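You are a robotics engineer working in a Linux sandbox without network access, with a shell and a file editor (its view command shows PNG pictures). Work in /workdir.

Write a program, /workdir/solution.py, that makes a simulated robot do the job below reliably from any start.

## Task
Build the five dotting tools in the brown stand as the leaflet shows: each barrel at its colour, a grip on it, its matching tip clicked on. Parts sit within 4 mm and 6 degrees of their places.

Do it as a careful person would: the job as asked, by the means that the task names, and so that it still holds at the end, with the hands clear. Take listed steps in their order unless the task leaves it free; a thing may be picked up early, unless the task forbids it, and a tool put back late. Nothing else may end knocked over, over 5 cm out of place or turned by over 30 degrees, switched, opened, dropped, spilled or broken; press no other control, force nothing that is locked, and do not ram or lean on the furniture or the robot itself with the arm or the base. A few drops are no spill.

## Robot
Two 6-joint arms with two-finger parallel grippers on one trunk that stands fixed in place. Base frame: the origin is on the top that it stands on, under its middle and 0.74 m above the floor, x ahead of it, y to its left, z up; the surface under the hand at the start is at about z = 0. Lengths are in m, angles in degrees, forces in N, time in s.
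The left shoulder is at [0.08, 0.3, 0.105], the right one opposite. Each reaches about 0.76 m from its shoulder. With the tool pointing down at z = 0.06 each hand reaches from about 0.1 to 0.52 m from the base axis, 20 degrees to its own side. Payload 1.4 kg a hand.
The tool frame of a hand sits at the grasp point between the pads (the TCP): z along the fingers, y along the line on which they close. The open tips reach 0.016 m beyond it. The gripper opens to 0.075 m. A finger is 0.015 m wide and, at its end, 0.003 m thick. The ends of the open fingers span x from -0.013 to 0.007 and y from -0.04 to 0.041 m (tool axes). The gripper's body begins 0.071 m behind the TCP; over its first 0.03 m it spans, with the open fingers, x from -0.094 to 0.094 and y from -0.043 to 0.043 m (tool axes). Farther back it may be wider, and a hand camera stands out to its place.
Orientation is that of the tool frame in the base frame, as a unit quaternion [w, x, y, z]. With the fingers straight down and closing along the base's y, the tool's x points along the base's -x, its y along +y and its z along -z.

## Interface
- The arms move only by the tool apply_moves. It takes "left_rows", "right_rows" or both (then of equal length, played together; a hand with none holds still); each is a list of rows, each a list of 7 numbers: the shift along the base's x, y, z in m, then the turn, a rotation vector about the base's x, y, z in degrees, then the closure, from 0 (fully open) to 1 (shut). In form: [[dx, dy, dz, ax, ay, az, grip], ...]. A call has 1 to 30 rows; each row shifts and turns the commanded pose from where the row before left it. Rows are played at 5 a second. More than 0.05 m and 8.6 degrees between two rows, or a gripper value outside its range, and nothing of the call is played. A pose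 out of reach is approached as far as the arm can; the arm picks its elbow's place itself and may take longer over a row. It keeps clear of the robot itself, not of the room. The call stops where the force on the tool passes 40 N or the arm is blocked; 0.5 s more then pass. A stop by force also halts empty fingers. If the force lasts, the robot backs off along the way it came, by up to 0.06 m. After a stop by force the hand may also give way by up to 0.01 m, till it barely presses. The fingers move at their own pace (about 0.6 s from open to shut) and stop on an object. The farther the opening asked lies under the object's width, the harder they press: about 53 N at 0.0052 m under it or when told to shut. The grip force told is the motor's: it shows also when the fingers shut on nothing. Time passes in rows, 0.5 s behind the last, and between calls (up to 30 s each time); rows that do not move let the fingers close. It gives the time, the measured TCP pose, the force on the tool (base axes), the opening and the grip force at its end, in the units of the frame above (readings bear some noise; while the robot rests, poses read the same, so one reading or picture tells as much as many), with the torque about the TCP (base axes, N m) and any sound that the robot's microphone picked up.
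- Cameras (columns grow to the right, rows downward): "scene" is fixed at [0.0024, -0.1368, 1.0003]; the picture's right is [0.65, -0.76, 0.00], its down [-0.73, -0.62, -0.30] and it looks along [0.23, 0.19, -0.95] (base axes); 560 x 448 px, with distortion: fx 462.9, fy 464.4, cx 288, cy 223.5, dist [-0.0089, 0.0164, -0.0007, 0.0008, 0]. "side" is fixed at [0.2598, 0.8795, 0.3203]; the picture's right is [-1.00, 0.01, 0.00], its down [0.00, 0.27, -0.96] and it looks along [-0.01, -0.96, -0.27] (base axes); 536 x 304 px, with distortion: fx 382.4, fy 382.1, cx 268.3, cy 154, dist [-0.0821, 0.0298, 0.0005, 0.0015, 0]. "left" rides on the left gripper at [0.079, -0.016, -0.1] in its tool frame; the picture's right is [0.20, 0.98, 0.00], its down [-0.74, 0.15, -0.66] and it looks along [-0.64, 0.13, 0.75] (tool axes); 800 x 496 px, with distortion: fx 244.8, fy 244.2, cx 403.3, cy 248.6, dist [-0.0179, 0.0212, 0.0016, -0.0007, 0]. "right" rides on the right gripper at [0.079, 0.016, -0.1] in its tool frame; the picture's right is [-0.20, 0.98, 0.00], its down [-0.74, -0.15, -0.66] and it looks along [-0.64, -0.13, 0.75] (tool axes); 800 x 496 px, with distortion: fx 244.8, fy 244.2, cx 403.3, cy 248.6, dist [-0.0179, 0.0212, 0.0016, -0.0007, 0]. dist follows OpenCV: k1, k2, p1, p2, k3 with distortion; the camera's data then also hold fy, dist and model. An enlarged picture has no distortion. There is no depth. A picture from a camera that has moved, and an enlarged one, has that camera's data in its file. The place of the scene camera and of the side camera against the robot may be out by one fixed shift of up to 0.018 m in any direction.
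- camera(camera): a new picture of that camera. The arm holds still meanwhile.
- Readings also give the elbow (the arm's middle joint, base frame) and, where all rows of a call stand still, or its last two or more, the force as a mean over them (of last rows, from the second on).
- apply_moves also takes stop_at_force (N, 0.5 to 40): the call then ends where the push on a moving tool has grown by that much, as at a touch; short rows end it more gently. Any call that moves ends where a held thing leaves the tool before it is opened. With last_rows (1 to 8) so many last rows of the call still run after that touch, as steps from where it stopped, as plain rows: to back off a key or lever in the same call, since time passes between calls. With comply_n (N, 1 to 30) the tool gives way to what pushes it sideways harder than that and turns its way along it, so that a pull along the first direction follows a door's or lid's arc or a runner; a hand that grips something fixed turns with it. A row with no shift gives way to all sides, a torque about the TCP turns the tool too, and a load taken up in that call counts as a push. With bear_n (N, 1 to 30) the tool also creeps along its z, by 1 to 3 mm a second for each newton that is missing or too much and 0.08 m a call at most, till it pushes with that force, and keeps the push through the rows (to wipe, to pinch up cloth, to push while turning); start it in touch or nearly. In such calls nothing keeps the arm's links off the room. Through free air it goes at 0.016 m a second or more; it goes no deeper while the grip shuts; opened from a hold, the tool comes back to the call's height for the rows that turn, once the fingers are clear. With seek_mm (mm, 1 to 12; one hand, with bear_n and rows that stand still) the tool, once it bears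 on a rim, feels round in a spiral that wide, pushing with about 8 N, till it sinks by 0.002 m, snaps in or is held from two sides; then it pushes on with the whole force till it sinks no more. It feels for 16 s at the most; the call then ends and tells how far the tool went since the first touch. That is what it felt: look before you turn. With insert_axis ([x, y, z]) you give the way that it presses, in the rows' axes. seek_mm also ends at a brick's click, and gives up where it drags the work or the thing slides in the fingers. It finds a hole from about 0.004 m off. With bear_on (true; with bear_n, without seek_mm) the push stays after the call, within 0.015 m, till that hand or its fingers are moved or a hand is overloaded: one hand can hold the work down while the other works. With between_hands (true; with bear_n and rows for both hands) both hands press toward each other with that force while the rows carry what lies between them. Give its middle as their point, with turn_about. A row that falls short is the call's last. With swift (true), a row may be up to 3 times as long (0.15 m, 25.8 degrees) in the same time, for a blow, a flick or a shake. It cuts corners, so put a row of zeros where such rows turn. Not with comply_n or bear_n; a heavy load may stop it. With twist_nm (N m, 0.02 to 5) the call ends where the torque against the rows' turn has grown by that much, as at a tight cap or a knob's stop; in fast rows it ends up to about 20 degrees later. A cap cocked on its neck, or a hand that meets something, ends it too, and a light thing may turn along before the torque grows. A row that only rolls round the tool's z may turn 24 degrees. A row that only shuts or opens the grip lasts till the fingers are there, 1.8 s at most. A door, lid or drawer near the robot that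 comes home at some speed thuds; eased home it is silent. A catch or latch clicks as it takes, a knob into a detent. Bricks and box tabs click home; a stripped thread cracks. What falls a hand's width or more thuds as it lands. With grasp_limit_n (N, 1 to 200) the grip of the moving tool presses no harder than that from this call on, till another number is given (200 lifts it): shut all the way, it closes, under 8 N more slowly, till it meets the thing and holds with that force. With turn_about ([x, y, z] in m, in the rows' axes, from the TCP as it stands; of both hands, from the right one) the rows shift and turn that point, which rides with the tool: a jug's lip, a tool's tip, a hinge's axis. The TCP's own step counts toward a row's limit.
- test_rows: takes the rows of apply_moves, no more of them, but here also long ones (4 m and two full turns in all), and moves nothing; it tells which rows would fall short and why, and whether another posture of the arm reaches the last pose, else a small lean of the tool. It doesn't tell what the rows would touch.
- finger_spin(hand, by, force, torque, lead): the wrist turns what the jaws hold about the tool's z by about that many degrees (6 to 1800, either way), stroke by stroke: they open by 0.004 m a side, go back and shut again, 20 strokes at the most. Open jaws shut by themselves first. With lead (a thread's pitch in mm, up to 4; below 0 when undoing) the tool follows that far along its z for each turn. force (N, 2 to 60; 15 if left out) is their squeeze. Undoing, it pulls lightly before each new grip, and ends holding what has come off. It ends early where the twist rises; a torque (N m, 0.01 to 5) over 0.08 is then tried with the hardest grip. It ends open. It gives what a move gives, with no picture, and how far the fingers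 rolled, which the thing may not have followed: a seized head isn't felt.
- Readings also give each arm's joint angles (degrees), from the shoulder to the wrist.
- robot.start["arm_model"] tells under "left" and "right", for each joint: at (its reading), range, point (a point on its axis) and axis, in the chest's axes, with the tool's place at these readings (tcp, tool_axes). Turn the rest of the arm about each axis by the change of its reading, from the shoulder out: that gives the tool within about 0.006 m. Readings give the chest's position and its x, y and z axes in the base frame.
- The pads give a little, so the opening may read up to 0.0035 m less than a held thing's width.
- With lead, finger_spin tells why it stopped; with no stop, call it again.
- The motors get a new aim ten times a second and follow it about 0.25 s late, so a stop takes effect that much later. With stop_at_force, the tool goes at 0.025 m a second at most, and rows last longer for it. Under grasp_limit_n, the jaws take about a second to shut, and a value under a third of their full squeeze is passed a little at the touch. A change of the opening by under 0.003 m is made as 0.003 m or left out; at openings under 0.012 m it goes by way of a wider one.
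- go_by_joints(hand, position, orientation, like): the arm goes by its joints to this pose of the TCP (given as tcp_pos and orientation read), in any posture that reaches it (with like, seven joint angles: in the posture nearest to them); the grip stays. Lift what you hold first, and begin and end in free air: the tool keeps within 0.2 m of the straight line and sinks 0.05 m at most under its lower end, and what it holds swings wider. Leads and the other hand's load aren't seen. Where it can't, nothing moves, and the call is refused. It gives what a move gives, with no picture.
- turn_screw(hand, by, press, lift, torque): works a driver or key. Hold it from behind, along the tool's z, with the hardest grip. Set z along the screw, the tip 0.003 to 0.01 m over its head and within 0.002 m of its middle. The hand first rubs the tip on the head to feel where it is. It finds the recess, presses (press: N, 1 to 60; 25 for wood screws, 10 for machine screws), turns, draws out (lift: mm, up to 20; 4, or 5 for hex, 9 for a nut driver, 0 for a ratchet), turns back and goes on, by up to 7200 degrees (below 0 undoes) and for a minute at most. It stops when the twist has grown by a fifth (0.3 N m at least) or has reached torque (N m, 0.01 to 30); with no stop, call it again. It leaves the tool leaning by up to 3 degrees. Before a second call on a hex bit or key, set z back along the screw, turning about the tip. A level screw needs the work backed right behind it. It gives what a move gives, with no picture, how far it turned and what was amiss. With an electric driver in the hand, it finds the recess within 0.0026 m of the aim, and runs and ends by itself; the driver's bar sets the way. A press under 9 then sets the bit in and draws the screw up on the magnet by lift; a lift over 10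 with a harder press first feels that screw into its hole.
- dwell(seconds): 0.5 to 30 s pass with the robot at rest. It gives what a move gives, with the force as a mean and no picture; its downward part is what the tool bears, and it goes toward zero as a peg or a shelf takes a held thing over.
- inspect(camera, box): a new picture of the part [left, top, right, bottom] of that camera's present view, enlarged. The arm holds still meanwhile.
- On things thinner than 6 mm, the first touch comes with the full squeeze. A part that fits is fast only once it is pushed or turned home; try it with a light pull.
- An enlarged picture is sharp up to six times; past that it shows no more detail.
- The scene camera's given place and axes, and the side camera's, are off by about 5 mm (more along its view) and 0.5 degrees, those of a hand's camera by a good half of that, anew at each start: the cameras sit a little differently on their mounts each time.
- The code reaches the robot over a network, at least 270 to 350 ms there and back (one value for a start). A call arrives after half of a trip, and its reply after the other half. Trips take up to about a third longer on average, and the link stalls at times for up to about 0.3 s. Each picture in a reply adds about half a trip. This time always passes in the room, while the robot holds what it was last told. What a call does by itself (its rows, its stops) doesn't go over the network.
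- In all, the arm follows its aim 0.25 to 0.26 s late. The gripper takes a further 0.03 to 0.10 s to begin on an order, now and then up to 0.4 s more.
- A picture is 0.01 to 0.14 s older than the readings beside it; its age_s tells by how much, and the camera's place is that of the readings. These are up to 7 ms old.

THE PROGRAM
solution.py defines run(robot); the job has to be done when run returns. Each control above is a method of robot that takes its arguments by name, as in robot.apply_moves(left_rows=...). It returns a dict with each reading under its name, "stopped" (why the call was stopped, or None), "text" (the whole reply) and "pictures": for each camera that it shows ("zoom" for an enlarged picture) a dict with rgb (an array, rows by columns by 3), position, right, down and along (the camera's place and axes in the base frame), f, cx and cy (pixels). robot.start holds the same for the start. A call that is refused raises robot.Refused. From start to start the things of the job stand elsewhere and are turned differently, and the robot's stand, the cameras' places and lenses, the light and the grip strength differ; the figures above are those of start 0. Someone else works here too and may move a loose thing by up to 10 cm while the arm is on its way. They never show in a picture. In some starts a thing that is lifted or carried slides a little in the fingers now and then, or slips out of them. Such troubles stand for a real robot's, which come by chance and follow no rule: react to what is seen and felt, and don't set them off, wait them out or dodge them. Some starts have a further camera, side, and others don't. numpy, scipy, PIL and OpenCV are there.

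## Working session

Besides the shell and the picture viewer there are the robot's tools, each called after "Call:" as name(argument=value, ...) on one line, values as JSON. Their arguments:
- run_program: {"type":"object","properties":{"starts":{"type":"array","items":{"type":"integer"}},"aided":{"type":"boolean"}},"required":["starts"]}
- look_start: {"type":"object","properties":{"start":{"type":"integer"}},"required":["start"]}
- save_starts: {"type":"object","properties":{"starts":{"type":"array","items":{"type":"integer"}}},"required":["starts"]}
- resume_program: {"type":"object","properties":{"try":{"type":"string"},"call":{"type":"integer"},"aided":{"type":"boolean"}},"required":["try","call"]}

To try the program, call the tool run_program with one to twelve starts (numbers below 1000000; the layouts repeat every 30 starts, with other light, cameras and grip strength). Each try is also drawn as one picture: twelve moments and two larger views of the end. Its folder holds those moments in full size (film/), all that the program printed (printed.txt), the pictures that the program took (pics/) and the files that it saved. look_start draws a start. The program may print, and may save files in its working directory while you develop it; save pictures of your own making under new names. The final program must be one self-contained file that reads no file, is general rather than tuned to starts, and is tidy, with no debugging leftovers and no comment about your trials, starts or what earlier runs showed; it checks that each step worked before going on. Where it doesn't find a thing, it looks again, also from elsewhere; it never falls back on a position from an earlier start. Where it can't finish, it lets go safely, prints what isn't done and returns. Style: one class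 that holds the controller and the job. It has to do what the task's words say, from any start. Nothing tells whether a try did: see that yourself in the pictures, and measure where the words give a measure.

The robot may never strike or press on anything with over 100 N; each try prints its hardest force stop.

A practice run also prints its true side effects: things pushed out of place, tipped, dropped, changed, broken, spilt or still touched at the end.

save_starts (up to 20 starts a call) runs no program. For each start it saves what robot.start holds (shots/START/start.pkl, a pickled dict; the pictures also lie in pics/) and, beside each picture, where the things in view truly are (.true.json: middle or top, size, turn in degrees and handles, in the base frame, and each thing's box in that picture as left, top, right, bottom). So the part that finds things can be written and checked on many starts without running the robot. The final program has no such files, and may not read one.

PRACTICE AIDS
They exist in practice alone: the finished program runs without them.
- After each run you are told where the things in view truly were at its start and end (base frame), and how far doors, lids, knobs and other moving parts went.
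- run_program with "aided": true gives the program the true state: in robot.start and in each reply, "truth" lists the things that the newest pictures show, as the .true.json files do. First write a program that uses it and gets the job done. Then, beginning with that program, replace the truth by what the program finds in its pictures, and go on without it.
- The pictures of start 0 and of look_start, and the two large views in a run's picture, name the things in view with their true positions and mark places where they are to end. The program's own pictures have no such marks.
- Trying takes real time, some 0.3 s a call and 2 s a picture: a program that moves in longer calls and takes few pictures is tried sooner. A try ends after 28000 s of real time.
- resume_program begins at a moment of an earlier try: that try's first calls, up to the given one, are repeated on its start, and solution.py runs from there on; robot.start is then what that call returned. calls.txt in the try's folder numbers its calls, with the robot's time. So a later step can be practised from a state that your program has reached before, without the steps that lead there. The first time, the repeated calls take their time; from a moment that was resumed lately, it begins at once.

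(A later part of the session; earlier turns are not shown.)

```bash
cd /workdir && ls && wc -l src/*.py && cat build.sh res.sh && cat src/00_head.py
```

```text
build.sh
dev
m.py
pics
res.sh
runs
shots
solution.py
src
start0
v
   468 src/00_head.py
   129 src/10_arm.py
   159 src/20_vision.py
   223 src/30_motion.py
   114 src/40_calibrate.py
   136 src/50_parts.py
   116 src/60_plan.py
   324 src/70_handle.py
   141 src/80_job.py
    77 src/90_debug.py
  1887 total
#!/bin/bash
# build.sh [tail files...]
cd /workdir; cat src/[0-8]*.py "$@" > solution.py; python3 -c "import ast;ast.parse(open('/workdir/solution.py').read())"; wc -l solution.py
#!/bin/bash
# res.sh state.pkl script.py : dev build that resumes from a pickled state
cd /workdir
python3 - "$1" > /tmp/blob.py <<'PY'
import sys,base64
print('BLOB = %r' % base64.b64encode(open(sys.argv[1],'rb').read()).decode())
PY
./build.sh src/90_debug.py /tmp/blob.py "$2"
"""Builds the five dotting tools in the brown stand: the barrels, then the grips, then the tips.

Each arm is first calibrated against the stand. Parts are located by fitting their outlines to the
hand cameras' pictures, and each one is lined up with its seat in the pictures of both hands before
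it is pushed home. Poses are 4x4 matrices in the base frame; a part's origin is the middle of the end
that points down in the finished tool, and its z is its axis.
"""
from itertools import permutations
from types import SimpleNamespace as Record

import cv2
import numpy as np
from scipy.linalg import block_diag
from scipy.ndimage import binary_fill_holes
from scipy.sparse.csgraph import dijkstra
from scipy.spatial.distance import cdist
from scipy.spatial.transform import Rotation

MM = 0.001
DEG = np.pi / 180
AHEAD, LEFT, UP = np.eye(3)
POINTING_DOWN = np.diag([-1.0, 1.0, -1.0])
OTHER = {"left": "right", "right": "left"}
SIDE = {"left": 1, "right": -1}

# Colours as log(red / green) and log(blue / green), less those of the wooden board.
COLOURS = {"red": (0.58, 0.14), "yellow": (0.05, -0.58), "green": (-0.58, -0.16),
           "blue": (-0.45, 0.53), "purple": (0.14, 0.66)}
GREY = np.array([-0.13, 0.24])
BACKGROUNDS = [(0.0, 0.0), (0.14, -0.1), GREY]

# Parts as (height, radius) along their axes; bores as (height, radius) of each open end.
PROFILES = {
    "barrel": MM * np.array([(0, 4.7), (0.8, 5.5), (74, 5.5), (74.01, 4.25), (111.3, 4.25), (112, 3.55)]),
    "grip": MM * np.array([(0, 6.9), (30, 6.9)]),
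    "tip": MM * np.array([(0, 6.6), (0.4, 7), (12, 7), (25, 2.9)]),
}
BORES = {"barrel": [], "grip": [(0, 4.9 * MM), (30 * MM, 4.9 * MM)], "tip": [(0, 4.8 * MM)]}
PIN_LENGTH, PIN_RADIUS = 15 * MM, 2 * MM
# How a lying part slopes, and how high its middle then is: a barrel lies on the board or in the rack.
LYING_SLOPES = {"barrel": 0, "grip": 0, "tip": 0.22}
LYING_HEIGHTS = {"barrel": (5.5 * MM, 15 * MM), "grip": (7 * MM,), "tip": (6.7 * MM,)}
# How far over its hole's floor a part ends, and how far it slides into or onto what takes it.
SEAT_HEIGHTS = {"barrel": 0, "grip": 74 * MM, "tip": 104.5 * MM}
ENTRY_DEPTHS = {"barrel": 30 * MM, "grip": 38 * MM, "tip": 7.5 * MM}
# How far a part may be off its seat's axis to be lowered, and how far it may end over its seat.
ENTRY_TOLERANCES = {"barrel": 1.1 * MM, "grip": 0.7 * MM, "tip": 0.6 * MM}
SEAT_TOLERANCE = 2.5 * MM
# Ways to hold a part, in degrees and mm, the best first: the fingers' pitch from the axis, how far their ends pass
# it and at what height; the part's width there, the least height of a finger on it, the heights for merely moving
# it, the height for pressing it home from above, and the most force for that in N.
HOLDS = {
    "barrel": Record(pitches=(68, 73, 63, 78, 58, 85, 40), depths=(7, 5, 3.5), heights=(87, 92), width=8.5, lowest=75,
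                     any_heights=(87, 55, 25), press_height=98, force=8),
    "grip": Record(pitches=(30, 20, 40, 10, 50, 0, 60, 70, 80, 90), depths=(8, 5, 3.5), heights=(20, 23), width=14,
                   lowest=8, any_heights=(15, 8, 22), press_height=14, force=8),
    "tip": Record(pitches=(72, 77, 67, 82, 62, 87, 52, 92, 40, 25), depths=(5, 4, 3), heights=(10.5, 12), width=14,
                  lowest=2.3, any_heights=(8, 11, 4), press_height=5, force=33),
}
ANY_PITCHES, ANY_DEPTHS = (90, -90, 103, -103, 75, -75, 118, -118, 60, -60, 30, 0), (5, 3.5, 2)
PRESS_PITCHES = DEG * np.array([11, 14, 8, 18])
TIP_START_FORCE = 4
WRIST_COMPLIANCE = 5.8 * DEG

# The stand's origin is the top of its middle hole; its y runs along the row.
STAND_TOP, BOARD_TOP = 49 * MM, 9 * MM
HOLE_SPACING = 46 * MM
HOLE_RADIUS, CHAMFER_RADIUS, CHAMFER_DEPTH = 5.78 * MM, 6.78 * MM, 1.26 * MM
DOT_OFFSET, DOT_RADIUS = MM * np.array([-28, 0, 0.2]), 7.92 * MM
STAND_FAR_EDGE = 32.1 * MM
STAND_BOX = MM * np.array([(-46, -120, -40), (34, 120, 0)])
BOARD_BOXES = MM * np.array([[(-116, -400, -60), (184, 400, -40)],
                             [(-46, 160, -40), (-36, 370, -25)], [(6, 160, -40), (16, 370, -25)]])
LEAFLET_FOOT, LEAFLET_LEAN = MM * np.array([185, 0, -49]), 15 * DEG
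LEAFLET_BOX = MM * np.array([(0, -300, 0), (100, 300, 330)])
WITHIN_WALLS = MM * np.array([(-1000, -620, -1000), (390, 620, 600)])
WORK_AREA = MM * np.array([(-260, -600, -70), (200, 600, 60)])

# The robot: the radius of its middle post by height, an arm's base, and spheres for the links from the wrist back,
# each as the joint before it, its shares of the link's length along and across it, and its radius in mm.
POST_HEIGHTS, POST_RADII = MM * np.array([(70, 110), (55, 42)])
BASE_BOXES = MM * np.array([[(-40, -112, 0), (41, 112, 56)], [(-38, -44, 0), (49, 44, 133)]])
LINK_SPHERES = np.array([(4, 0.45, 0.06, 38), (3, 1.1, -0.23, 42), (3, 0.19, 0.02, 45), (2, 0.98, 0, 50),
                         (2, 0.85, -0.04, 48), (2, 0.66, -0.07, 40), (2, 0.49, -0.1, 40), (2, 0.33, -0.08, 43),
                         (2, 0.1, -0.2, 75), (1, 1, 0, 46), (1, 0.8, 0, 45), (1, 0.6, -0.02, 45), (1, 0.4, -0.04, 45),
                         (1, 0.17, -0.01, 47), (1, -0.03, -0.01, 47)])
UPPER_ARM = slice(-6, None)

# A finger in the tool frame: its flat side at FINGER_FLAT, and by z its sloping side and thickness.
FINGER_FLAT, FINGER_END = 6.5 * MM, 15.6 * MM
FINGER_Z = MM * np.array([-71, -52, -40, -10, 15.6])
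FINGER_SLOPE = MM * np.array([-95, -95, -56, -28, -5])
FINGER_THICKNESS = MM * np.array([30, 28, 21.5, 7.4, 3])
FULL_OPENING, FINGER_GAP = 75 * MM, 6 * MM
HOVER, RISES = 55 * MM, MM * np.array([0, 12, 30, 55])
ARM_GAP, TRAVEL_GAP, TRAVEL_FLOOR = 10 * MM, 12 * MM, 45 * MM
JOINT_WEIGHTS = np.array([1, 1, 1, 0.6, 0.6, 0.4])
SIGHT_STEPS = MM * np.r_[1:20:2, 20:60:4, 60:200:7]

# What is expected of an arm's errors: its joints' offsets, scales and sag per N m, its base, its camera's mounting.
JOINT_ERRORS, BASE_ERRORS, MOUNT_ERRORS = slice(0, 18), slice(18, 21), slice(21, 27)
ERROR_MEANS = np.r_[np.zeros(12), DEG * np.array([0, 0.07, 0.05, 0.4, 1.2, 1.2]), np.zeros(9)]
ERROR_SIZES = np.r_[DEG * np.array([0.5, 0.5, 0.5, 3, 2, 3]), np.full(6, 0.007),
                    DEG * np.array([0.01, 0.03, 0.08, 0.2, 0.6, 0.6]), np.full(6, 2.5 * MM), np.full(3, 0.3 * DEG)]
CALIBRATION_HEADINGS = [(0, 10), (10, 55), (55, 60), (45, 35), (75, 10), (30, 0), (-15, 25)]
STAND_SPOTS = [(0.26, 0.06), (0.26, 0.16), (0.26, -0.06), (0.36, 0.06), (0.2, 0)]
# Spots to look at for parts, from the stand's first place; the first ones are where the parts are laid out.
SEARCH_SPOTS = MM * np.array([(0, 265), (-100, -130), (50, -200), (-100, -260), (50, -350), (-100, -390),
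                              (-110, 30), (-110, 180), (110, 80), (110, -70), (130, 260), (0, 420), (-130, 340),
                              (0, -490), (150, -450), (160, -270), (0, 0), (-200, -100), (-200, 100)])
LAID_OUT_SPOTS = 6
# The share of its outline that a picture has to bear out for a part to be taken as there.
LEAST_QUALITY = {"barrel": 0.6, "grip": 0.7, "tip": 0.55}
MOST_STEPS, MOST_SETBACKS, PASSES = 18, 5, 3
FIXED = 1e-12 * np.eye(6)


def among(thing, things):
    return any(thing is other for other in things)


def unit(v):
    return v / np.maximum(np.linalg.norm(v, axis=-1, keepdims=True), 1e-12)


def turn(vector):
    """The rotation matrices of rotation vectors."""
    vector = np.asarray(vector, float)
    return Rotation.from_rotvec(vector.reshape(-1, 3)).as_matrix().reshape(vector.shape + (3,))


def turn_vector(matrix):
    return Rotation.from_matrix(matrix).as_rotvec()


def pose(rotation, position):
    rotation, position = np.asarray(rotation), np.asarray(position)
    result = np.zeros(np.broadcast_shapes(rotation.shape[:-2], position.shape[:-1]) + (4, 4))
    result[..., :3, :3], result[..., :3, 3], result[..., 3, 3] = rotation, position, 1
    return result


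def pose_along(axis, position):
    """A pose whose z is the axis; if that lies flat, its x points down."""
    x = unit(np.cross(LEFT if abs(axis[2]) > 0.8 else np.cross(UP, axis), axis))
    return pose(np.column_stack([x, np.cross(axis, x), axis]), position)


def place(frame, points):
    """Points given in a frame, in the frame's parent."""
    return np.asarray(points) @ np.swapaxes(frame[..., :3, :3], -1, -2) + (
        frame[..., None, :3, 3] if frame.ndim > 2 else frame[:3, 3])


def within(frame, points):
    """Points given in a frame's parent, in the frame."""
    return (points - frame[:3, 3]) @ frame[:3, :3]


def shifted(frame, shift):
    return pose(frame[..., :3, :3], frame[..., :3, 3] + shift)


def twisted(frame, twist):
    """A frame shifted by twist[:3] and turned about its origin by twist[3:]."""
    return pose(turn(twist[..., 3:]) @ frame[..., :3, :3], frame[..., :3, 3] + twist[..., :3])


def twist_between(start, end):
    rotation = end[..., :3, :3] @ np.swapaxes(start[..., :3, :3], -1, -2)
    return np.concatenate([end[..., :3, 3] - start[..., :3, 3], turn_vector(rotation)], -1)


def carry(lever):
    """Restates a twist about one point as a twist about a point this much farther on."""
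    result = np.eye(6)
    result[:3, 3:] = np.cross(np.eye(3), lever).T
    return result


def spread(shift, angle, axes=np.eye(3)):
    """The covariance of a twist from its standard deviations along and about the axes."""
    both = np.kron(np.eye(2), axes)
    return both @ np.diag(np.r_[np.broadcast_to(shift, 3), np.broadcast_to(angle, 3)] ** 2) @ both.T


def heading(azimuth, pitch):
    """Tool axes for fingers that are raised by pitch from straight down toward the azimuth."""
    return turn(np.multiply.outer(azimuth, UP)) @ turn(np.multiply.outer(pitch, -LEFT)) @ POINTING_DOWN


def grid(*axes):
    return [a.ravel() for a in np.meshgrid(*axes, indexing="ij")]


def circle(count):
    angle = np.linspace(0, 2 * np.pi, count, endpoint=False)
    return np.column_stack([np.cos(angle), np.sin(angle), np.zeros(count)])


def outside_distance(excess):
    """The signed distance to a solid from the amounts by which a point passes each of its limits."""
    return np.linalg.norm(np.maximum(excess, 0), axis=-1) + np.minimum(excess.max(-1), 0)


def box_distance(points, box):
    return outside_distance(np.maximum(box[0] - points, points - box[1]))


def part_distance(points, part):
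    local = within(part.pose, points)
    height, radius = local[..., 2], np.hypot(local[..., 0], local[..., 1])
    profile = PROFILES[part.kind]
    length = profile[-1, 0] + (PIN_LENGTH if part.kind == "tip" else 0)
    surface = np.interp(height, *profile.T, right=PIN_RADIUS if part.kind == "tip" else None)
    return outside_distance(np.stack([radius - surface, np.maximum(-height, height - length)], -1))


def part_spheres(kind):
    """Spheres (x, y, z, radius) in a part's frame that stand for it."""
    profile = PROFILES[kind]
    heights = np.arange(4 * MM, profile[-1, 0] + (PIN_LENGTH if kind == "tip" else 0), 7 * MM)
    return np.column_stack([0 * heights, 0 * heights, heights, np.interp(heights, *profile.T)])


def part_points(part):
    """Points all over a part's surface."""
    return place(part.pose, np.vstack([r * circle(12) + h * UP for h, r in PROFILES[part.kind]]))


def middle(part):
    return place(part.pose, PROFILES[part.kind][-1, 0] / 2 * UP)


def new_part(kind, colour, axis, position):
    """A part; its seat is the colour of the tool that it has been built into."""
    return Record(kind=kind, colour=colour, pose=pose_along(axis, position), quality=0, seat=None, height=np.inf, clicked=False)


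def same_place(part, other):
    return np.linalg.norm(middle(part) - middle(other)) < 12 * MM


def same(part, other):
    """Whether two findings must be of one part: there is but one barrel and one tip of each colour."""
    return same_place(part, other) or part.kind != "grip" and (part.kind, part.colour) == (other.kind, other.colour)


def grasp_at(pitch, depth, height):
    """The tool's pose in a part's frame, with the fingers' ends so deep past the axis at that height."""
    rotation = heading(0 * pitch, pitch)
    return pose(rotation, np.multiply.outer(height, UP) - rotation[..., 2] * np.expand_dims(FINGER_END - depth, -1))


def grasps(kind, for_seating):
    """(cost, grasp), the best first. Those for seating a part leave its lower end free."""
    hold = HOLDS[kind]
    choices = (hold.pitches, hold.depths, hold.heights) if for_seating else (ANY_PITCHES, ANY_DEPTHS, hold.any_heights)
    pitch, depth, height = (values * size for values, size in zip(grid(*choices), (DEG, MM, MM)))
    costs = (abs(abs(pitch) - pitch[0]) / (25 * DEG) + abs(depth - depth[0]) / (5 * MM)
             + abs(height - height[0]) / (HOLDS[kind].heights[0] * MM))
    free = height - FINGER_FLAT * np.sin(pitch) - depth * np.cos(pitch) > hold.lowest * MM
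    tools = grasp_at(pitch, depth, height)
    return [(costs[k], tools[k]) for k in np.argsort(costs) if free[k] or not for_seating]


def way_down(tools):
    """The tool's poses on its way straight down to these, from the last to the first."""
    return np.array([shifted(tools, rise * UP) for rise in RISES])


def open_width(kind):
    return HOLDS[kind].width * MM + 2 * FINGER_GAP


SPINS = pose(turn(np.outer(np.arange(0, 360, 10) * DEG, UP)), np.zeros(3))


def hand_distance(points, opening):
    """The distance from points in the tool frame to the fingers and the gripper's body."""
    x, y, z = points[..., 0], np.abs(points[..., 1]) - opening / 2, points[..., 2]
    fingers = np.stack([np.maximum(x - FINGER_FLAT, 0.7 * (np.interp(z, FINGER_Z, FINGER_SLOPE) - x)),
                        np.maximum(-y, y - np.interp(z, FINGER_Z, FINGER_THICKNESS)),
                        np.maximum(z - FINGER_END, FINGER_Z[0] - z)], -1)
    body = MM * np.array([(-95, -45, -200), (8, 45, -68)])
    return np.minimum(outside_distance(fingers), box_distance(points, body))


def hand_spheres(opening, camera):
    """Spheres (x, y, z, radius) in the tool frame that stand for the hand."""
    spheres = []
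    for z, count in ((14, 3), (10, 3), (4, 3), (-4, 3), (-14, 3), (-26, 3), (-40, 3), (-58, 4)):
        radius = np.interp(z * MM, FINGER_Z, FINGER_THICKNESS) / 2
        slope = np.interp(z * MM, FINGER_Z, FINGER_SLOPE)
        for x in np.linspace(FINGER_FLAT - radius, slope + radius, count):
            spheres += [(x, side * (opening / 2 + radius), z * MM, radius) for side in (-1, 1)]
    spheres += [(-90 * MM, side * (opening / 2 + y * MM), -57 * MM, 6 * MM) for side in (-1, 1) for y in (6, 22)]
    spheres += [(x * MM, y * MM, -78 * MM, 18 * MM) for x in (-9, -44, -79) for y in (-29, 0, 29)]
    spheres += [(-44 * MM, 0, z * MM, 32 * MM) for z in (-115, -150)] + [(-44 * MM, 0, -185 * MM, 42 * MM)]
    spheres += [(x * MM, camera[1], -118 * MM, 9 * MM) for x in (10, 32, 54)]
    return np.array(spheres + [(*(camera + MM * np.array([5, 0, -6])), 18 * MM)])


def part_outline(part, eye):
    """The edges that a part shows to an eye, as (points, tangents, outward directions, look inside)."""
    eye = within(part.pose, eye)
    profile = PROFILES[part.kind]
    closed = np.vstack([(0, 0), profile, (profile[-1, 0], 0)])
    normals = unit(np.diff(closed, axis=0) * (1, -1))
    ring = circle(40)
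    facing = [(ring @ eye - r) * n_r + (eye[2] - h) * n_h for (h, r), (n_r, n_h) in zip(closed, normals)]
    pieces = []
    for k, (h, r) in enumerate(profile):
        rim = ring[(facing[k] > 0) != (facing[k + 1] > 0)]
        n_r, n_h = normals[k] + normals[k + 1]
        if normals[k + 1, 1] >= normals[k, 1] and (k == 0 or h - profile[k - 1, 0] > 0.1 * MM):
            pieces.append((r * rim + h * UP, np.cross(UP, rim), n_r * rim + n_h * UP))
    for (h0, r0), (h1, r1), (n_r, n_h) in zip(profile, profile[1:], normals[1:]):
        cosine = (r0 * n_r - (eye[2] - h0) * n_h) / max(n_r * np.hypot(*eye[:2]), 1e-9)
        if h1 - h0 > 2 * MM and abs(cosine) < 1:
            along = np.linspace(0.03, 0.97, int(min((h1 - h0) / MM, 40)))[:, None]
            for angle in np.arctan2(eye[1], eye[0]) + np.arccos(cosine) * np.array([-1, 1]):
                radial = np.array([np.cos(angle), np.sin(angle), 0])
                low, line = r0 * radial + h0 * UP, (r1 - r0) * radial + (h1 - h0) * UP
                pieces.append((low + along * line, 0 * along + line, 0 * along + radial))
    edges = [(*map(np.vstack, zip(*pieces)), part.colour)]
    for h, r in BORES[part.kind]:
        if unit(eye - h * UP)[2] * (1 if h else -1) > 0.3:
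            edges.append((r * ring + h * UP, np.cross(UP, ring), ring, "dark"))
            if part.kind == "grip" and part.pose[2, 2] * (1 if h else -1) > 0.7:
                near = ring[ring @ eye > profile[0, 1]]
                edges.append((profile[0, 1] * near + h * UP, np.cross(UP, near), near, "white"))
    return edges


def stand_outline(stand, eye):
    """The colour dots, the dark parts of the holes and the stand's far edge."""
    eye = within(stand.pose, eye)
    ring = circle(28)
    edges = []
    for colour, hole in stand.holes.items():
        edges.append((hole + DOT_OFFSET + DOT_RADIUS * ring, np.cross(UP, ring), ring, colour))
        drift = (eye - hole) * (1, 1, 0) * CHAMFER_DEPTH / eye[2]
        low = ring[np.linalg.norm(HOLE_RADIUS * ring + drift, axis=1) < CHAMFER_RADIUS - 0.1 * MM]
        high = ring[np.linalg.norm(CHAMFER_RADIUS * ring - drift, axis=1) < HOLE_RADIUS - 0.1 * MM]
        both = np.vstack([low, high])
        points = hole + np.vstack([HOLE_RADIUS * low - CHAMFER_DEPTH * UP, CHAMFER_RADIUS * high])
        edges.append((points, np.cross(UP, both), both, "dark"))
    if eye[2] < STAND_FAR_EDGE - eye[0]:
        along = np.linspace(-0.11, 0.11, 50)[:, None]
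        edges.append((STAND_FAR_EDGE * AHEAD + along * LEFT, 0 * along + LEFT, 0 * along + AHEAD, "dark"))
    return edges


def finger_outline(fingers, eye):
    """The ends of the open fingers, as the hand's own camera sees them."""
    along = np.linspace(0, 1, 12)[:, None]
    edges = []
    for side in (-1, 1):
        pieces = []
        for start, end, outward in (((5.5, 0.5, 15.2), (5.5, 2.3, 15.2), (1, 0, 1)),
                                    ((3.5, 0, 15.2), (-3.7, 0, 15.2), (0, -1, 0)),
                                    ((-6.4, 0, 13.7), (-18.5, 0, 0), (0, -1, 0)),
                                    ((6.3, 2.9, 12), (6.3, 5, 0), (0, 1, 0))):
            start, end, outward = MM * np.array([start, end, outward]) * (1, side, 1)
            start, end = start + side * fingers.opening / 2 * LEFT, end + side * fingers.opening / 2 * LEFT
            pieces.append((start + along * (end - start), 0 * along + end - start, 0 * along + outward))
        edges.append((*map(np.vstack, zip(*pieces)), "dark"))
    return edges


OUTLINES = {"stand": stand_outline, "fingers": finger_outline, **dict.fromkeys(PROFILES, part_outline)}


def chroma(rgb):
    light = np.log(rgb + 8)
    return light[..., [0, 2]] - light[..., [1]]


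def project(view, points):
    local = within(view.pose, points)
    return local[..., :2] / np.maximum(local[..., 2:], MM) * view.focal + view.centre


def silhouette(view, part):
    return cv2.convexHull(np.float32(project(view, part_points(part))))


def sight(view, pixels):
    """The directions in which a view's pixels look."""
    flat = (np.asarray(pixels, float) - view.centre) / view.focal
    return np.concatenate([flat, np.ones_like(flat[..., :1])], -1) @ view.pose[:3, :3].T


def on_level(view, pixels, height):
    rays = sight(view, pixels)
    return view.pose[:3, 3] + rays * (height - view.pose[2, 3]) / np.minimum(rays[..., 2:], -1e-3)


def sample(image, pixels):
    return cv2.remap(image, pixels.astype(np.float32), None, cv2.INTER_LINEAR, borderMode=cv2.BORDER_REPLICATE)


def membership(view, colour):
    """How surely each pixel has the colour, from 0 to 1."""
    if colour not in view.members:
        def distance(point):
            return cv2.magnitude(*cv2.split(view.chroma - np.float32(point)))
        rivals = BACKGROUNDS + [point for name, point in COLOURS.items() if name != colour]
        lead = np.minimum.reduce([distance(point) for point in rivals]) - distance(COLOURS[colour])
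        view.members[colour] = np.clip(0.5 + lead / 0.3, 0, 1)
    return view.members[colour]


def widen_membership(view, colour):
    """Counts faintly tinged pixels beside a colour's patches in: at a slant, a part mostly mirrors the wood."""
    member, full = membership(view, colour), np.float32(COLOURS[colour])
    share = view.chroma @ full / (full @ full)
    tinge = np.clip(share / 0.15 - 1, 0, 1) * (cv2.magnitude(*cv2.split(view.chroma - share[..., None] * full)) < 0.15)
    beside = cv2.distanceTransform(np.uint8(member < 0.9), cv2.DIST_L2, 3) < 0.022 * view.focal
    view.members[colour] = np.maximum(member, tinge * beside)


def patches(view, colour):
    """The pixels of each patch of a colour. White is what is greyer than its surroundings and not dark."""
    if colour in COLOURS:
        return blobs(membership(view, colour) > 0.5, 40)
    greyness = np.uint8(np.clip(view.chroma @ np.float32(unit(GREY)) * 300 + 100, 0, 255))
    lead = (np.float32(greyness) - cv2.medianBlur(greyness, 2 * int(np.clip(view.focal / 8, 50, 125)) + 1)) / 300
    coloured = np.maximum.reduce([membership(view, name) for name in COLOURS]) > 0.5
    green = view.rgb[..., 1]
    possible = (cv2.dilate(np.uint8(coloured), np.ones((7, 7))) == 0) & (green > 0.45 * np.median(green))
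    return [pixels for least in (0.07, 0.13) for pixels in blobs(possible & (lead > least), 120)]


def edge_strength(view, look, pixels, normals, gap):
    """From 0 to 1, how well the picture shows an edge here with the given look on its inner side."""
    def at(image, outward):
        return sample(image, pixels + outward * gap * normals)

    step = at(view.light, 1) - at(view.light, -1)
    if look == "dark":
        return np.clip(step.mean(-1) / 0.25, 0, 1)
    contrast = np.clip((np.linalg.norm(step, axis=-1) + 2 * step.std(-1) - 0.04) / 0.16, 0, 1)
    if look not in COLOURS:
        return contrast
    member = membership(view, look)
    outer, inner = (np.linalg.norm(at(view.chroma, side) - COLOURS[look], axis=-1) for side in (1, -1))
    plain = np.clip((np.minimum(outer, 0.7) - inner) / 0.2, 0, 1) * np.minimum(3 * at(member, -2.5), 1)
    # A glossy part mirrors its surroundings at its outline, so its colour may begin only farther in.
    glossy = contrast * np.maximum(at(member, -2.5), at(member, -5)) * (1 - at(member, 1))
    return np.maximum(plain, 0.85 * glossy)


def blobs(mask, least):
    """The pixels (column, row) of each patch of a mask that has at least so many."""
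    count, labels, stats, _ = cv2.connectedComponentsWithStats(mask.astype(np.uint8))
    return [np.argwhere(labels == k)[:, ::-1] for k in range(1, count) if stats[k, cv2.CC_STAT_AREA] >= least]


def enclosed(pixels):
    """The pixels of the holes in a patch."""
    corner = pixels.min(0)
    mask = np.zeros(np.ptp(pixels, axis=0) + 1, bool)
    mask[tuple((pixels - corner).T)] = True
    return np.argwhere(binary_fill_holes(mask) & ~mask) + corner
```

```bash
cd /workdir && cat src/10_arm.py src/20_vision.py
```

```text
class DottingToolBuilder:
    """The robot's controller and the job."""

    def __init__(self, robot):
        self.robot = robot
        self.readings = dict(robot.start)
        self.arms = {hand: self.describe_arm(hand) for hand in SIDE}
        self.covariance = block_diag(*(self.error_spread(hand) for hand in SIDE),
                                     spread(MM * np.array([15, 15, 1]), DEG * np.array([0.05, 0.05, 3])))
        self.stand = self.board = self.last_seen = None
        self.parts, self.poor_sights = [], []
        self.part_missing = self.seat_missing = False
        self.caution = 0
        self.random = np.random.default_rng(0)

    # ----- The arms' geometry -----

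    def describe_arm(self, hand):
        model, picture = self.readings["arm_model"][hand], self.readings["pictures"][hand]
        moving = [k for k, (low, high) in enumerate(model["range"]) if high > low]
        chest = np.array(self.readings["chest position"])
        points, axes = np.array(model["point"])[moving] + chest, unit(np.array(model["axis"])[moving])
        tool = pose(Rotation.from_matrix(np.transpose(model["tool_axes"])).as_matrix(), model["tcp"] + chest)
        wrist = points[5] + axes[5] * ((points[4] - points[5]) @ axes[5])
        in_plane = [np.hypot(*(p - points[0])[:2]) + 1j * p[2] for p in (*points[1:4], wrist)]
        height, width = picture["rgb"].shape[:2]
        board = cv2.blur(picture["rgb"][:height // 3, width // 3:3 * width // 4].astype(np.float32), (3, 3))
        mount = np.linalg.inv(self.read_pose(hand)) @ self.read_camera(picture)
        return Record(points=points, axes=axes, tool=tool, wrist=within(tool, wrist),
                      at=np.array(model["at"])[moving] * DEG, limits=np.array(model["range"])[moving] * DEG,
                      shoulder=in_plane[0], links=np.diff(in_plane), read_mount=mount, mount=mount,
                      focal=picture["f"], centre=np.array([picture["cx"], picture["cy"]]),
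                      size=np.array([width, height]), wood=np.median(chroma(board), axis=(0, 1)),
                      slots=np.arange(len(ERROR_MEANS)) + len(ERROR_MEANS) * list(SIDE).index(hand),
                      errors=ERROR_MEANS.copy(), closure=0.0, held=None, in_hand=None, skew=np.eye(4))

    def error_spread(self, hand):
        """The covariance of an arm's errors. Its readings are zeroed on the tool's place at the start."""
        arm = self.arms[hand]
        mix = np.diag(ERROR_SIZES)
        mix[BASE_ERRORS, :6] = -np.cross(arm.axes, arm.tool[:3, 3] - arm.points).T * ERROR_SIZES[:6]
        return mix @ mix.T

    @staticmethod
    def read_camera(picture):
        axes = np.column_stack([picture["right"], picture["down"], picture["along"]])
        return pose(Rotation.from_matrix(axes).as_matrix(), picture["position"])

    def read_pose(self, hand):
        w, x, y, z = self.readings[hand + "_orientation"]
        return pose(Rotation.from_quat([x, y, z, w]).as_matrix(), self.readings[hand + "_tcp_pos"])

    def joints(self, hand):
        """The joint readings, taken from the tool's pose, which is told more finely."""
        return self.inverse(hand, self.read_pose(hand))[0][0]

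    def opening(self, hand):
        return self.readings[hand + "_opening"]

    def forward(self, hand, joints):
        """The tool's pose as it would be read, and a point on and the direction of each joint's axis."""
        arm = self.arms[hand]
        joints = np.atleast_2d(joints)
        frame = np.tile(np.eye(4), (len(joints), 1, 1))
        points, axes = [], []
        for point, axis, change in zip(arm.points, arm.axes, (joints - arm.at).T):
            points.append(frame[:, :3, :3] @ point + frame[:, :3, 3])
            axes.append(frame[:, :3, :3] @ axis)
            rotation = turn(np.outer(change, axis))
            frame = frame @ pose(rotation, point - rotation @ point)
        return frame @ arm.tool, np.stack(points, 1), np.stack(axes, 1)

    def inverse(self, hand, poses):
        """The joint angles at which these poses are read, and how far they are inside their limits."""
        arm = self.arms[hand]
        poses = np.concatenate([arm.tool[None], np.reshape(poses, (-1, 4, 4))])
        wrist = poses[:, :3, :3] @ arm.wrist + poses[:, :3, 3] - arm.points[0] * (1, 1, 0)
        swing = np.arctan2(wrist[:, 1], wrist[:, 0])
        rest = turn(np.outer(-swing, UP)) @ poses[:, :3, :3] @ POINTING_DOWN
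        pitch = np.arctan2(rest[:, 0, 2], rest[:, 2, 2])
        yaw, roll = -np.arcsin(np.clip(rest[:, 1, 2], -1, 1)), np.arctan2(rest[:, 1, 0], rest[:, 1, 1])
        upper, fore, last = arm.links
        span = (np.hypot(wrist[:, 0], wrist[:, 1]) + 1j * wrist[:, 2] - arm.shoulder
                - last * np.exp(-1j * (pitch - pitch[0])))
        cosine = (abs(span) ** 2 - abs(upper) ** 2 - abs(fore) ** 2) / (2 * abs(upper) * abs(fore))
        elbow = np.arccos(np.clip(cosine, -1, 1))
        elbow -= elbow[0]
        shoulder = np.angle((upper + fore * np.exp(-1j * elbow)) / span)
        angles = np.column_stack([swing, shoulder, elbow, pitch - shoulder - elbow, yaw, roll])
        senses = np.sign(arm.axes[range(6), [2, 1, 1, 1, 0, 2]])
        joints = (arm.at + senses * (angles - angles[0]))[1:]
        margin = np.minimum(joints - arm.limits[:, 0], arm.limits[:, 1] - joints).min(1)
        return joints, np.where(abs(cosine[1:]) < 0.97, margin, -1)

    def error_factors(self, hand, joints):
        """By how much each joint is off for a unit of its offset, of its scale's error and of its sag."""
        tools, points, axes = self.forward(hand, joints)
        hand_middle = place(tools, [(-0.044, 0, -0.1)])[:, 0]
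        torque = np.zeros(points.shape[:2])
        for mass, where, carried_by in ((1.1, points[:, 2], 2), (0.9, points[:, 3], 3),
                                        (0.6, points[:, 4], 4), (0.7, hand_middle, 6)):
            moment = np.cross(where[:, None] - points, -9.8 * mass * UP)
            torque[:, :carried_by] += (moment * axes).sum(-1)[:, :carried_by]
        return np.stack([np.ones_like(torque), np.atleast_2d(joints) - self.arms[hand].at, torque], 1)

    def joint_errors(self, hand, joints):
        return (self.error_factors(hand, joints) * self.arms[hand].errors[JOINT_ERRORS].reshape(3, 6)).sum(1)

    def true_forward(self, hand, joints):
        """As forward, but where the arm truly is, as well as the calibration knows."""
        tools, points, axes = self.forward(hand, joints + self.joint_errors(hand, joints))
        shift = self.arms[hand].errors[BASE_ERRORS]
        return shifted(tools, shift), points + shift, axes

    def tool_pose(self, hand):
        return self.true_forward(hand, self.joints(hand))[0][0]

    def reach(self, hand, poses, most_turn=15 * DEG):
        """The joint readings at which the tool truly has these poses, and their margins.

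        The calibration does not hold near singular postures, where the base's error amounts to large turns of joints.
        """
        arm = self.arms[hand]
        true, margin = self.inverse(hand, shifted(poses, -arm.errors[BASE_ERRORS]))
        joints = true - self.joint_errors(hand, true - self.joint_errors(hand, true))
        regular = 2 * (most_turn - np.abs(self.inverse(hand, poses)[0] - true))
        margins = np.min([joints - arm.limits[:, 0], arm.limits[:, 1] - joints, regular], axis=(0, 2))
        return joints, np.where(margin == -1, -1, margins)

    # ----- Pictures -----

    def camera_model(self, hand, joints):
        """Where a camera is expected, how each unknown of the calibration twists it, and what is left to chance."""
        arm = self.arms[hand]
        tool, points, axes = (value[0] for value in self.true_forward(hand, joints))
        camera = tool @ arm.mount
        motion = np.hstack([np.cross(axes, camera[:3, 3] - points), axes]).T
        terms = np.zeros((6, len(self.covariance)))
        terms[:, arm.slots] = np.hstack([*(motion * factors for factors in self.error_factors(hand, joints)[0]),
                                         np.eye(6, 3), np.kron(np.eye(2), tool[:3, :3])])
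        if self.stand:
            terms[:, -6:] = -carry(camera[:3, 3] - self.stand.pose[:3, 3])
        return camera, terms, spread(0.3 * MM, 0.1 * DEG) + (0.12 * DEG) ** 2 * motion @ motion.T

    def make_view(self, hand, picture):
        arm = self.arms[hand]
        read = self.read_camera(picture)
        joints = self.inverse(hand, read @ np.linalg.inv(arm.read_mount))[0][0]
        camera, terms, noise = self.camera_model(hand, joints)
        rgb = cv2.GaussianBlur(picture["rgb"].astype(np.float32), (0, 0), 0.8)
        return Record(hand=hand, read=read, joints=joints, pose=camera, spread=terms @ self.covariance @ terms.T + noise,
                      focal=picture["f"], centre=np.array([picture["cx"], picture["cy"]]), size=np.array(rgb.shape[1::-1]),
                      hands=[(self.tool_pose(name), self.opening(name)) for name in self.arms],
                      rgb=rgb, light=np.log(rgb + 8), chroma=chroma(rgb) - np.float32(arm.wood), members={})

    def photograph(self, hand, points, border):
        """An enlarged picture of the points and so much around them."""
        arm = self.arms[hand]
        wide = Record(pose=self.tool_pose(hand) @ arm.mount, focal=arm.focal, centre=arm.centre)
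        points = np.reshape(points, (-1, 3))
        pixels = project(wide, points)
        border = border * arm.focal / np.linalg.norm(points - wide.pose[:3, 3], axis=1, keepdims=True)
        low, high = (np.clip(end, 0, arm.size) for end in ((pixels - border).min(0), (pixels + border).max(0)))
        half = np.clip(((high - low) / arm.size).max(), 1 / 6, 1) * arm.size / 2
        centre = np.clip((low + high) / 2, half, arm.size - half)
        reply = self.robot.inspect(camera=hand, box=np.r_[centre - half, centre + half].round().astype(int).tolist())
        return self.make_view(hand, reply["pictures"]["zoom"])

    def seen_tool(self, view):
        """The pose of the tool that goes with a view of its own camera."""
        return view.pose @ np.linalg.inv(self.arms[view.hand].mount)

    def sight_clearance(self, eye, points, hands, skip=()):
        """By how much the lines from an eye to the points miss the parts, the stand and the hands."""
        offset = eye[..., None, :] - points
        length = np.linalg.norm(offset, axis=-1, keepdims=True)
        steps = np.minimum(SIGHT_STEPS, 0.9 * length)
        samples = points[..., None, :] + (offset / length)[..., None, :] * steps[..., None]
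        distances = [hand_distance(within(tool, samples), opening) for tool, opening in hands]
        distances += [part_distance(samples, part) for part in self.parts if not among(part, skip)]
        if self.stand and not among(self.stand, skip):
            distances.append(box_distance(within(self.stand.pose, samples), STAND_BOX) + MM)
        return np.min(distances + [np.ones(samples.shape[:-1])], axis=(0, -1))

    def edges(self, view, body):
        """The body's edges in the picture, without those that something hides."""
        eye = view.pose[:3, 3]
        found = []
        for points, tangents, outward, look in OUTLINES[body.kind](body, eye):
            points, axes = place(body.pose, points), body.pose[:3, :3]
            across = np.cross(tangents @ axes.T, points - eye)
            across *= np.sign((across * (outward @ axes.T)).sum(1, keepdims=True))
            normals, pixels = unit(across @ view.pose[:3, :2]), project(view, points)
            shown = ((pixels > 3) & (pixels < view.size - 4)).all(1)
            if body.kind != "fingers" and shown.any():
                shown[shown] = self.sight_clearance(eye, points[shown], view.hands, [body]) > 0.6 * MM
            if shown.sum() >= 4:
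                scale = view.focal / np.median(within(view.pose, points)[:, 2])
                found.append(Record(points=points[shown], pixels=pixels[shown], normals=normals[shown],
                                    look=look, scale=scale))
        return found

    @staticmethod
    def best_shift(view, edges, reach):
        """The shift within reach that lays the edges best on the picture, and their strengths there."""
        gap = max(1.5, 0.5 * MM * edges[0].scale, reach * edges[0].scale / 18)
        steps = np.arange(0, reach * edges[0].scale + gap / 2, gap)
        shifts = np.column_stack(grid(*[np.r_[-steps[:0:-1], steps]] * 2))
        strengths = np.hstack([edge_strength(view, e.look, e.pixels + shifts[:, None], e.normals, 1.2 * gap)
                               for e in edges])
        best = np.argmax(strengths.mean(1) - 0.03 * np.linalg.norm(shifts, axis=1) / (reach * edges[0].scale))
        return shifts[best], strengths[best]

    @staticmethod
    def find_edge(view, edge, reach):
        """How many pixels outward from each point of the edge the picture shows it, and how clearly."""
        gap = max(1.5, reach / 6)
        offsets = np.linspace(-reach, reach, 33)
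        pixels = edge.pixels[:, None] + offsets[:, None] * edge.normals[:, None]
        normals = edge.normals[:, None]
        strength = edge_strength(view, edge.look, pixels, normals, max(1.4 * gap, 0.45 * MM * edge.scale))
        slope = np.linalg.norm(sample(view.rgb, pixels + gap / 2 * normals)
                               - sample(view.rgb, pixels - gap / 2 * normals), axis=-1)
        score = strength * np.sqrt(slope) * np.exp(-0.5 * (offsets / reach) ** 2)
        peak = score.argmax(1)
        rows = np.arange(len(peak))
        weights = np.maximum(slope - 0.6 * slope[rows, peak, None], 0) + 1e-9
        weights *= np.abs(offsets - offsets[peak, None]) <= gap
        return weights @ offsets / weights.sum(1), strength[rows, peak]

    def fit(self, views, bodies, spreads, reach, riders=()):
        """Moves the views and the bodies, within their spreads, till the outlines lie on the pictures.

        The riders move with the last body. Returns the share of each body's outline (columns) that each picture
        (rows) bears out.
        """
        things = [*views, *bodies]
        ridden = [np.linalg.inv(bodies[-1].pose) @ rider.pose for rider in riders]
        priors = [thing.pose for thing in things]
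        stiffness = block_diag(*(np.linalg.inv(s) for s in [view.spread for view in views] + spreads))
        support = np.zeros((len(views), len(bodies)))
        for search in (None, None, 1.6 * MM, 1.6 * MM, 0.8 * MM, 0.8 * MM, 0.4 * MM, 0.3 * MM):
            rows, misses, trusts, sizes = [], [], [], []
            for v, view in enumerate(views):
                for b, body in enumerate(bodies):
                    edges = self.edges(view, body)
                    borne_out = []
                    for k, edge in enumerate(edges):
                        if search:
                            pixels = max(2.5, search * edge.scale)
                            miss, trust = self.find_edge(view, edge, pixels)
                        else:
                            if body.kind == "stand" and edge.look == "dark":
                                continue
                            if body.kind not in PROFILES or k == 0:
                                shift, strength = self.best_shift(view, edges if body.kind in PROFILES else [edge], reach)
                            pixels = 3 * MM * edge.scale
                            miss, trust = edge.normals @ shift, np.full(len(edge.pixels), strength.mean() ** 4)
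                        local = within(view.pose, edge.points)
                        gradient = np.column_stack([edge.normals, -(edge.normals * local[:, :2]).sum(1) / local[:, 2]])
                        gradient = (gradient * view.focal / local[:, 2:]) @ view.pose[:3, :3].T
                        row = np.zeros((len(miss), len(things), 6))
                        for index, sense in ((v, -1), (len(views) + b, 1)):
                            lever = edge.points - things[index].pose[:3, 3]
                            row[:, index] = sense * np.hstack([gradient, np.cross(lever, gradient)])
                        rows.append(row.reshape(len(miss), -1))
                        misses.append(miss)
                        trusts.append(trust)
                        sizes.append(np.full(len(miss), pixels / 3))
                        borne_out.append(trust * (np.abs(miss) < max(1.2, 0.22 * MM * edge.scale)))
                    support[v, b] = np.concatenate(borne_out).mean() if borne_out else 0
            if not rows:
                break
            rows, misses, trusts, sizes = map(np.concatenate, (rows, misses, trusts, sizes))
            strayed = np.concatenate([twist_between(prior, thing.pose) for prior, thing in zip(priors, things)])
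            step = np.zeros_like(strayed)
            for slack in (3, 2, 1, 1):
                weights = trusts / (1 + ((misses - rows @ step) / (slack * sizes)) ** 2) / (2 * sizes) ** 2
                covariance = np.linalg.inv((rows.T * weights) @ rows + stiffness)
                step = covariance @ ((rows.T * weights) @ misses - stiffness @ strayed)
            for k, thing in enumerate(things):
                own = slice(6 * k, 6 * k + 6)
                thing.pose, thing.doubt = twisted(thing.pose, step[own]), covariance[own, own]
            for rider, offset in zip(riders, ridden):
                rider.pose = bodies[-1].pose @ offset
            reach = max(reach / 2, 2 * MM)
        return support
```

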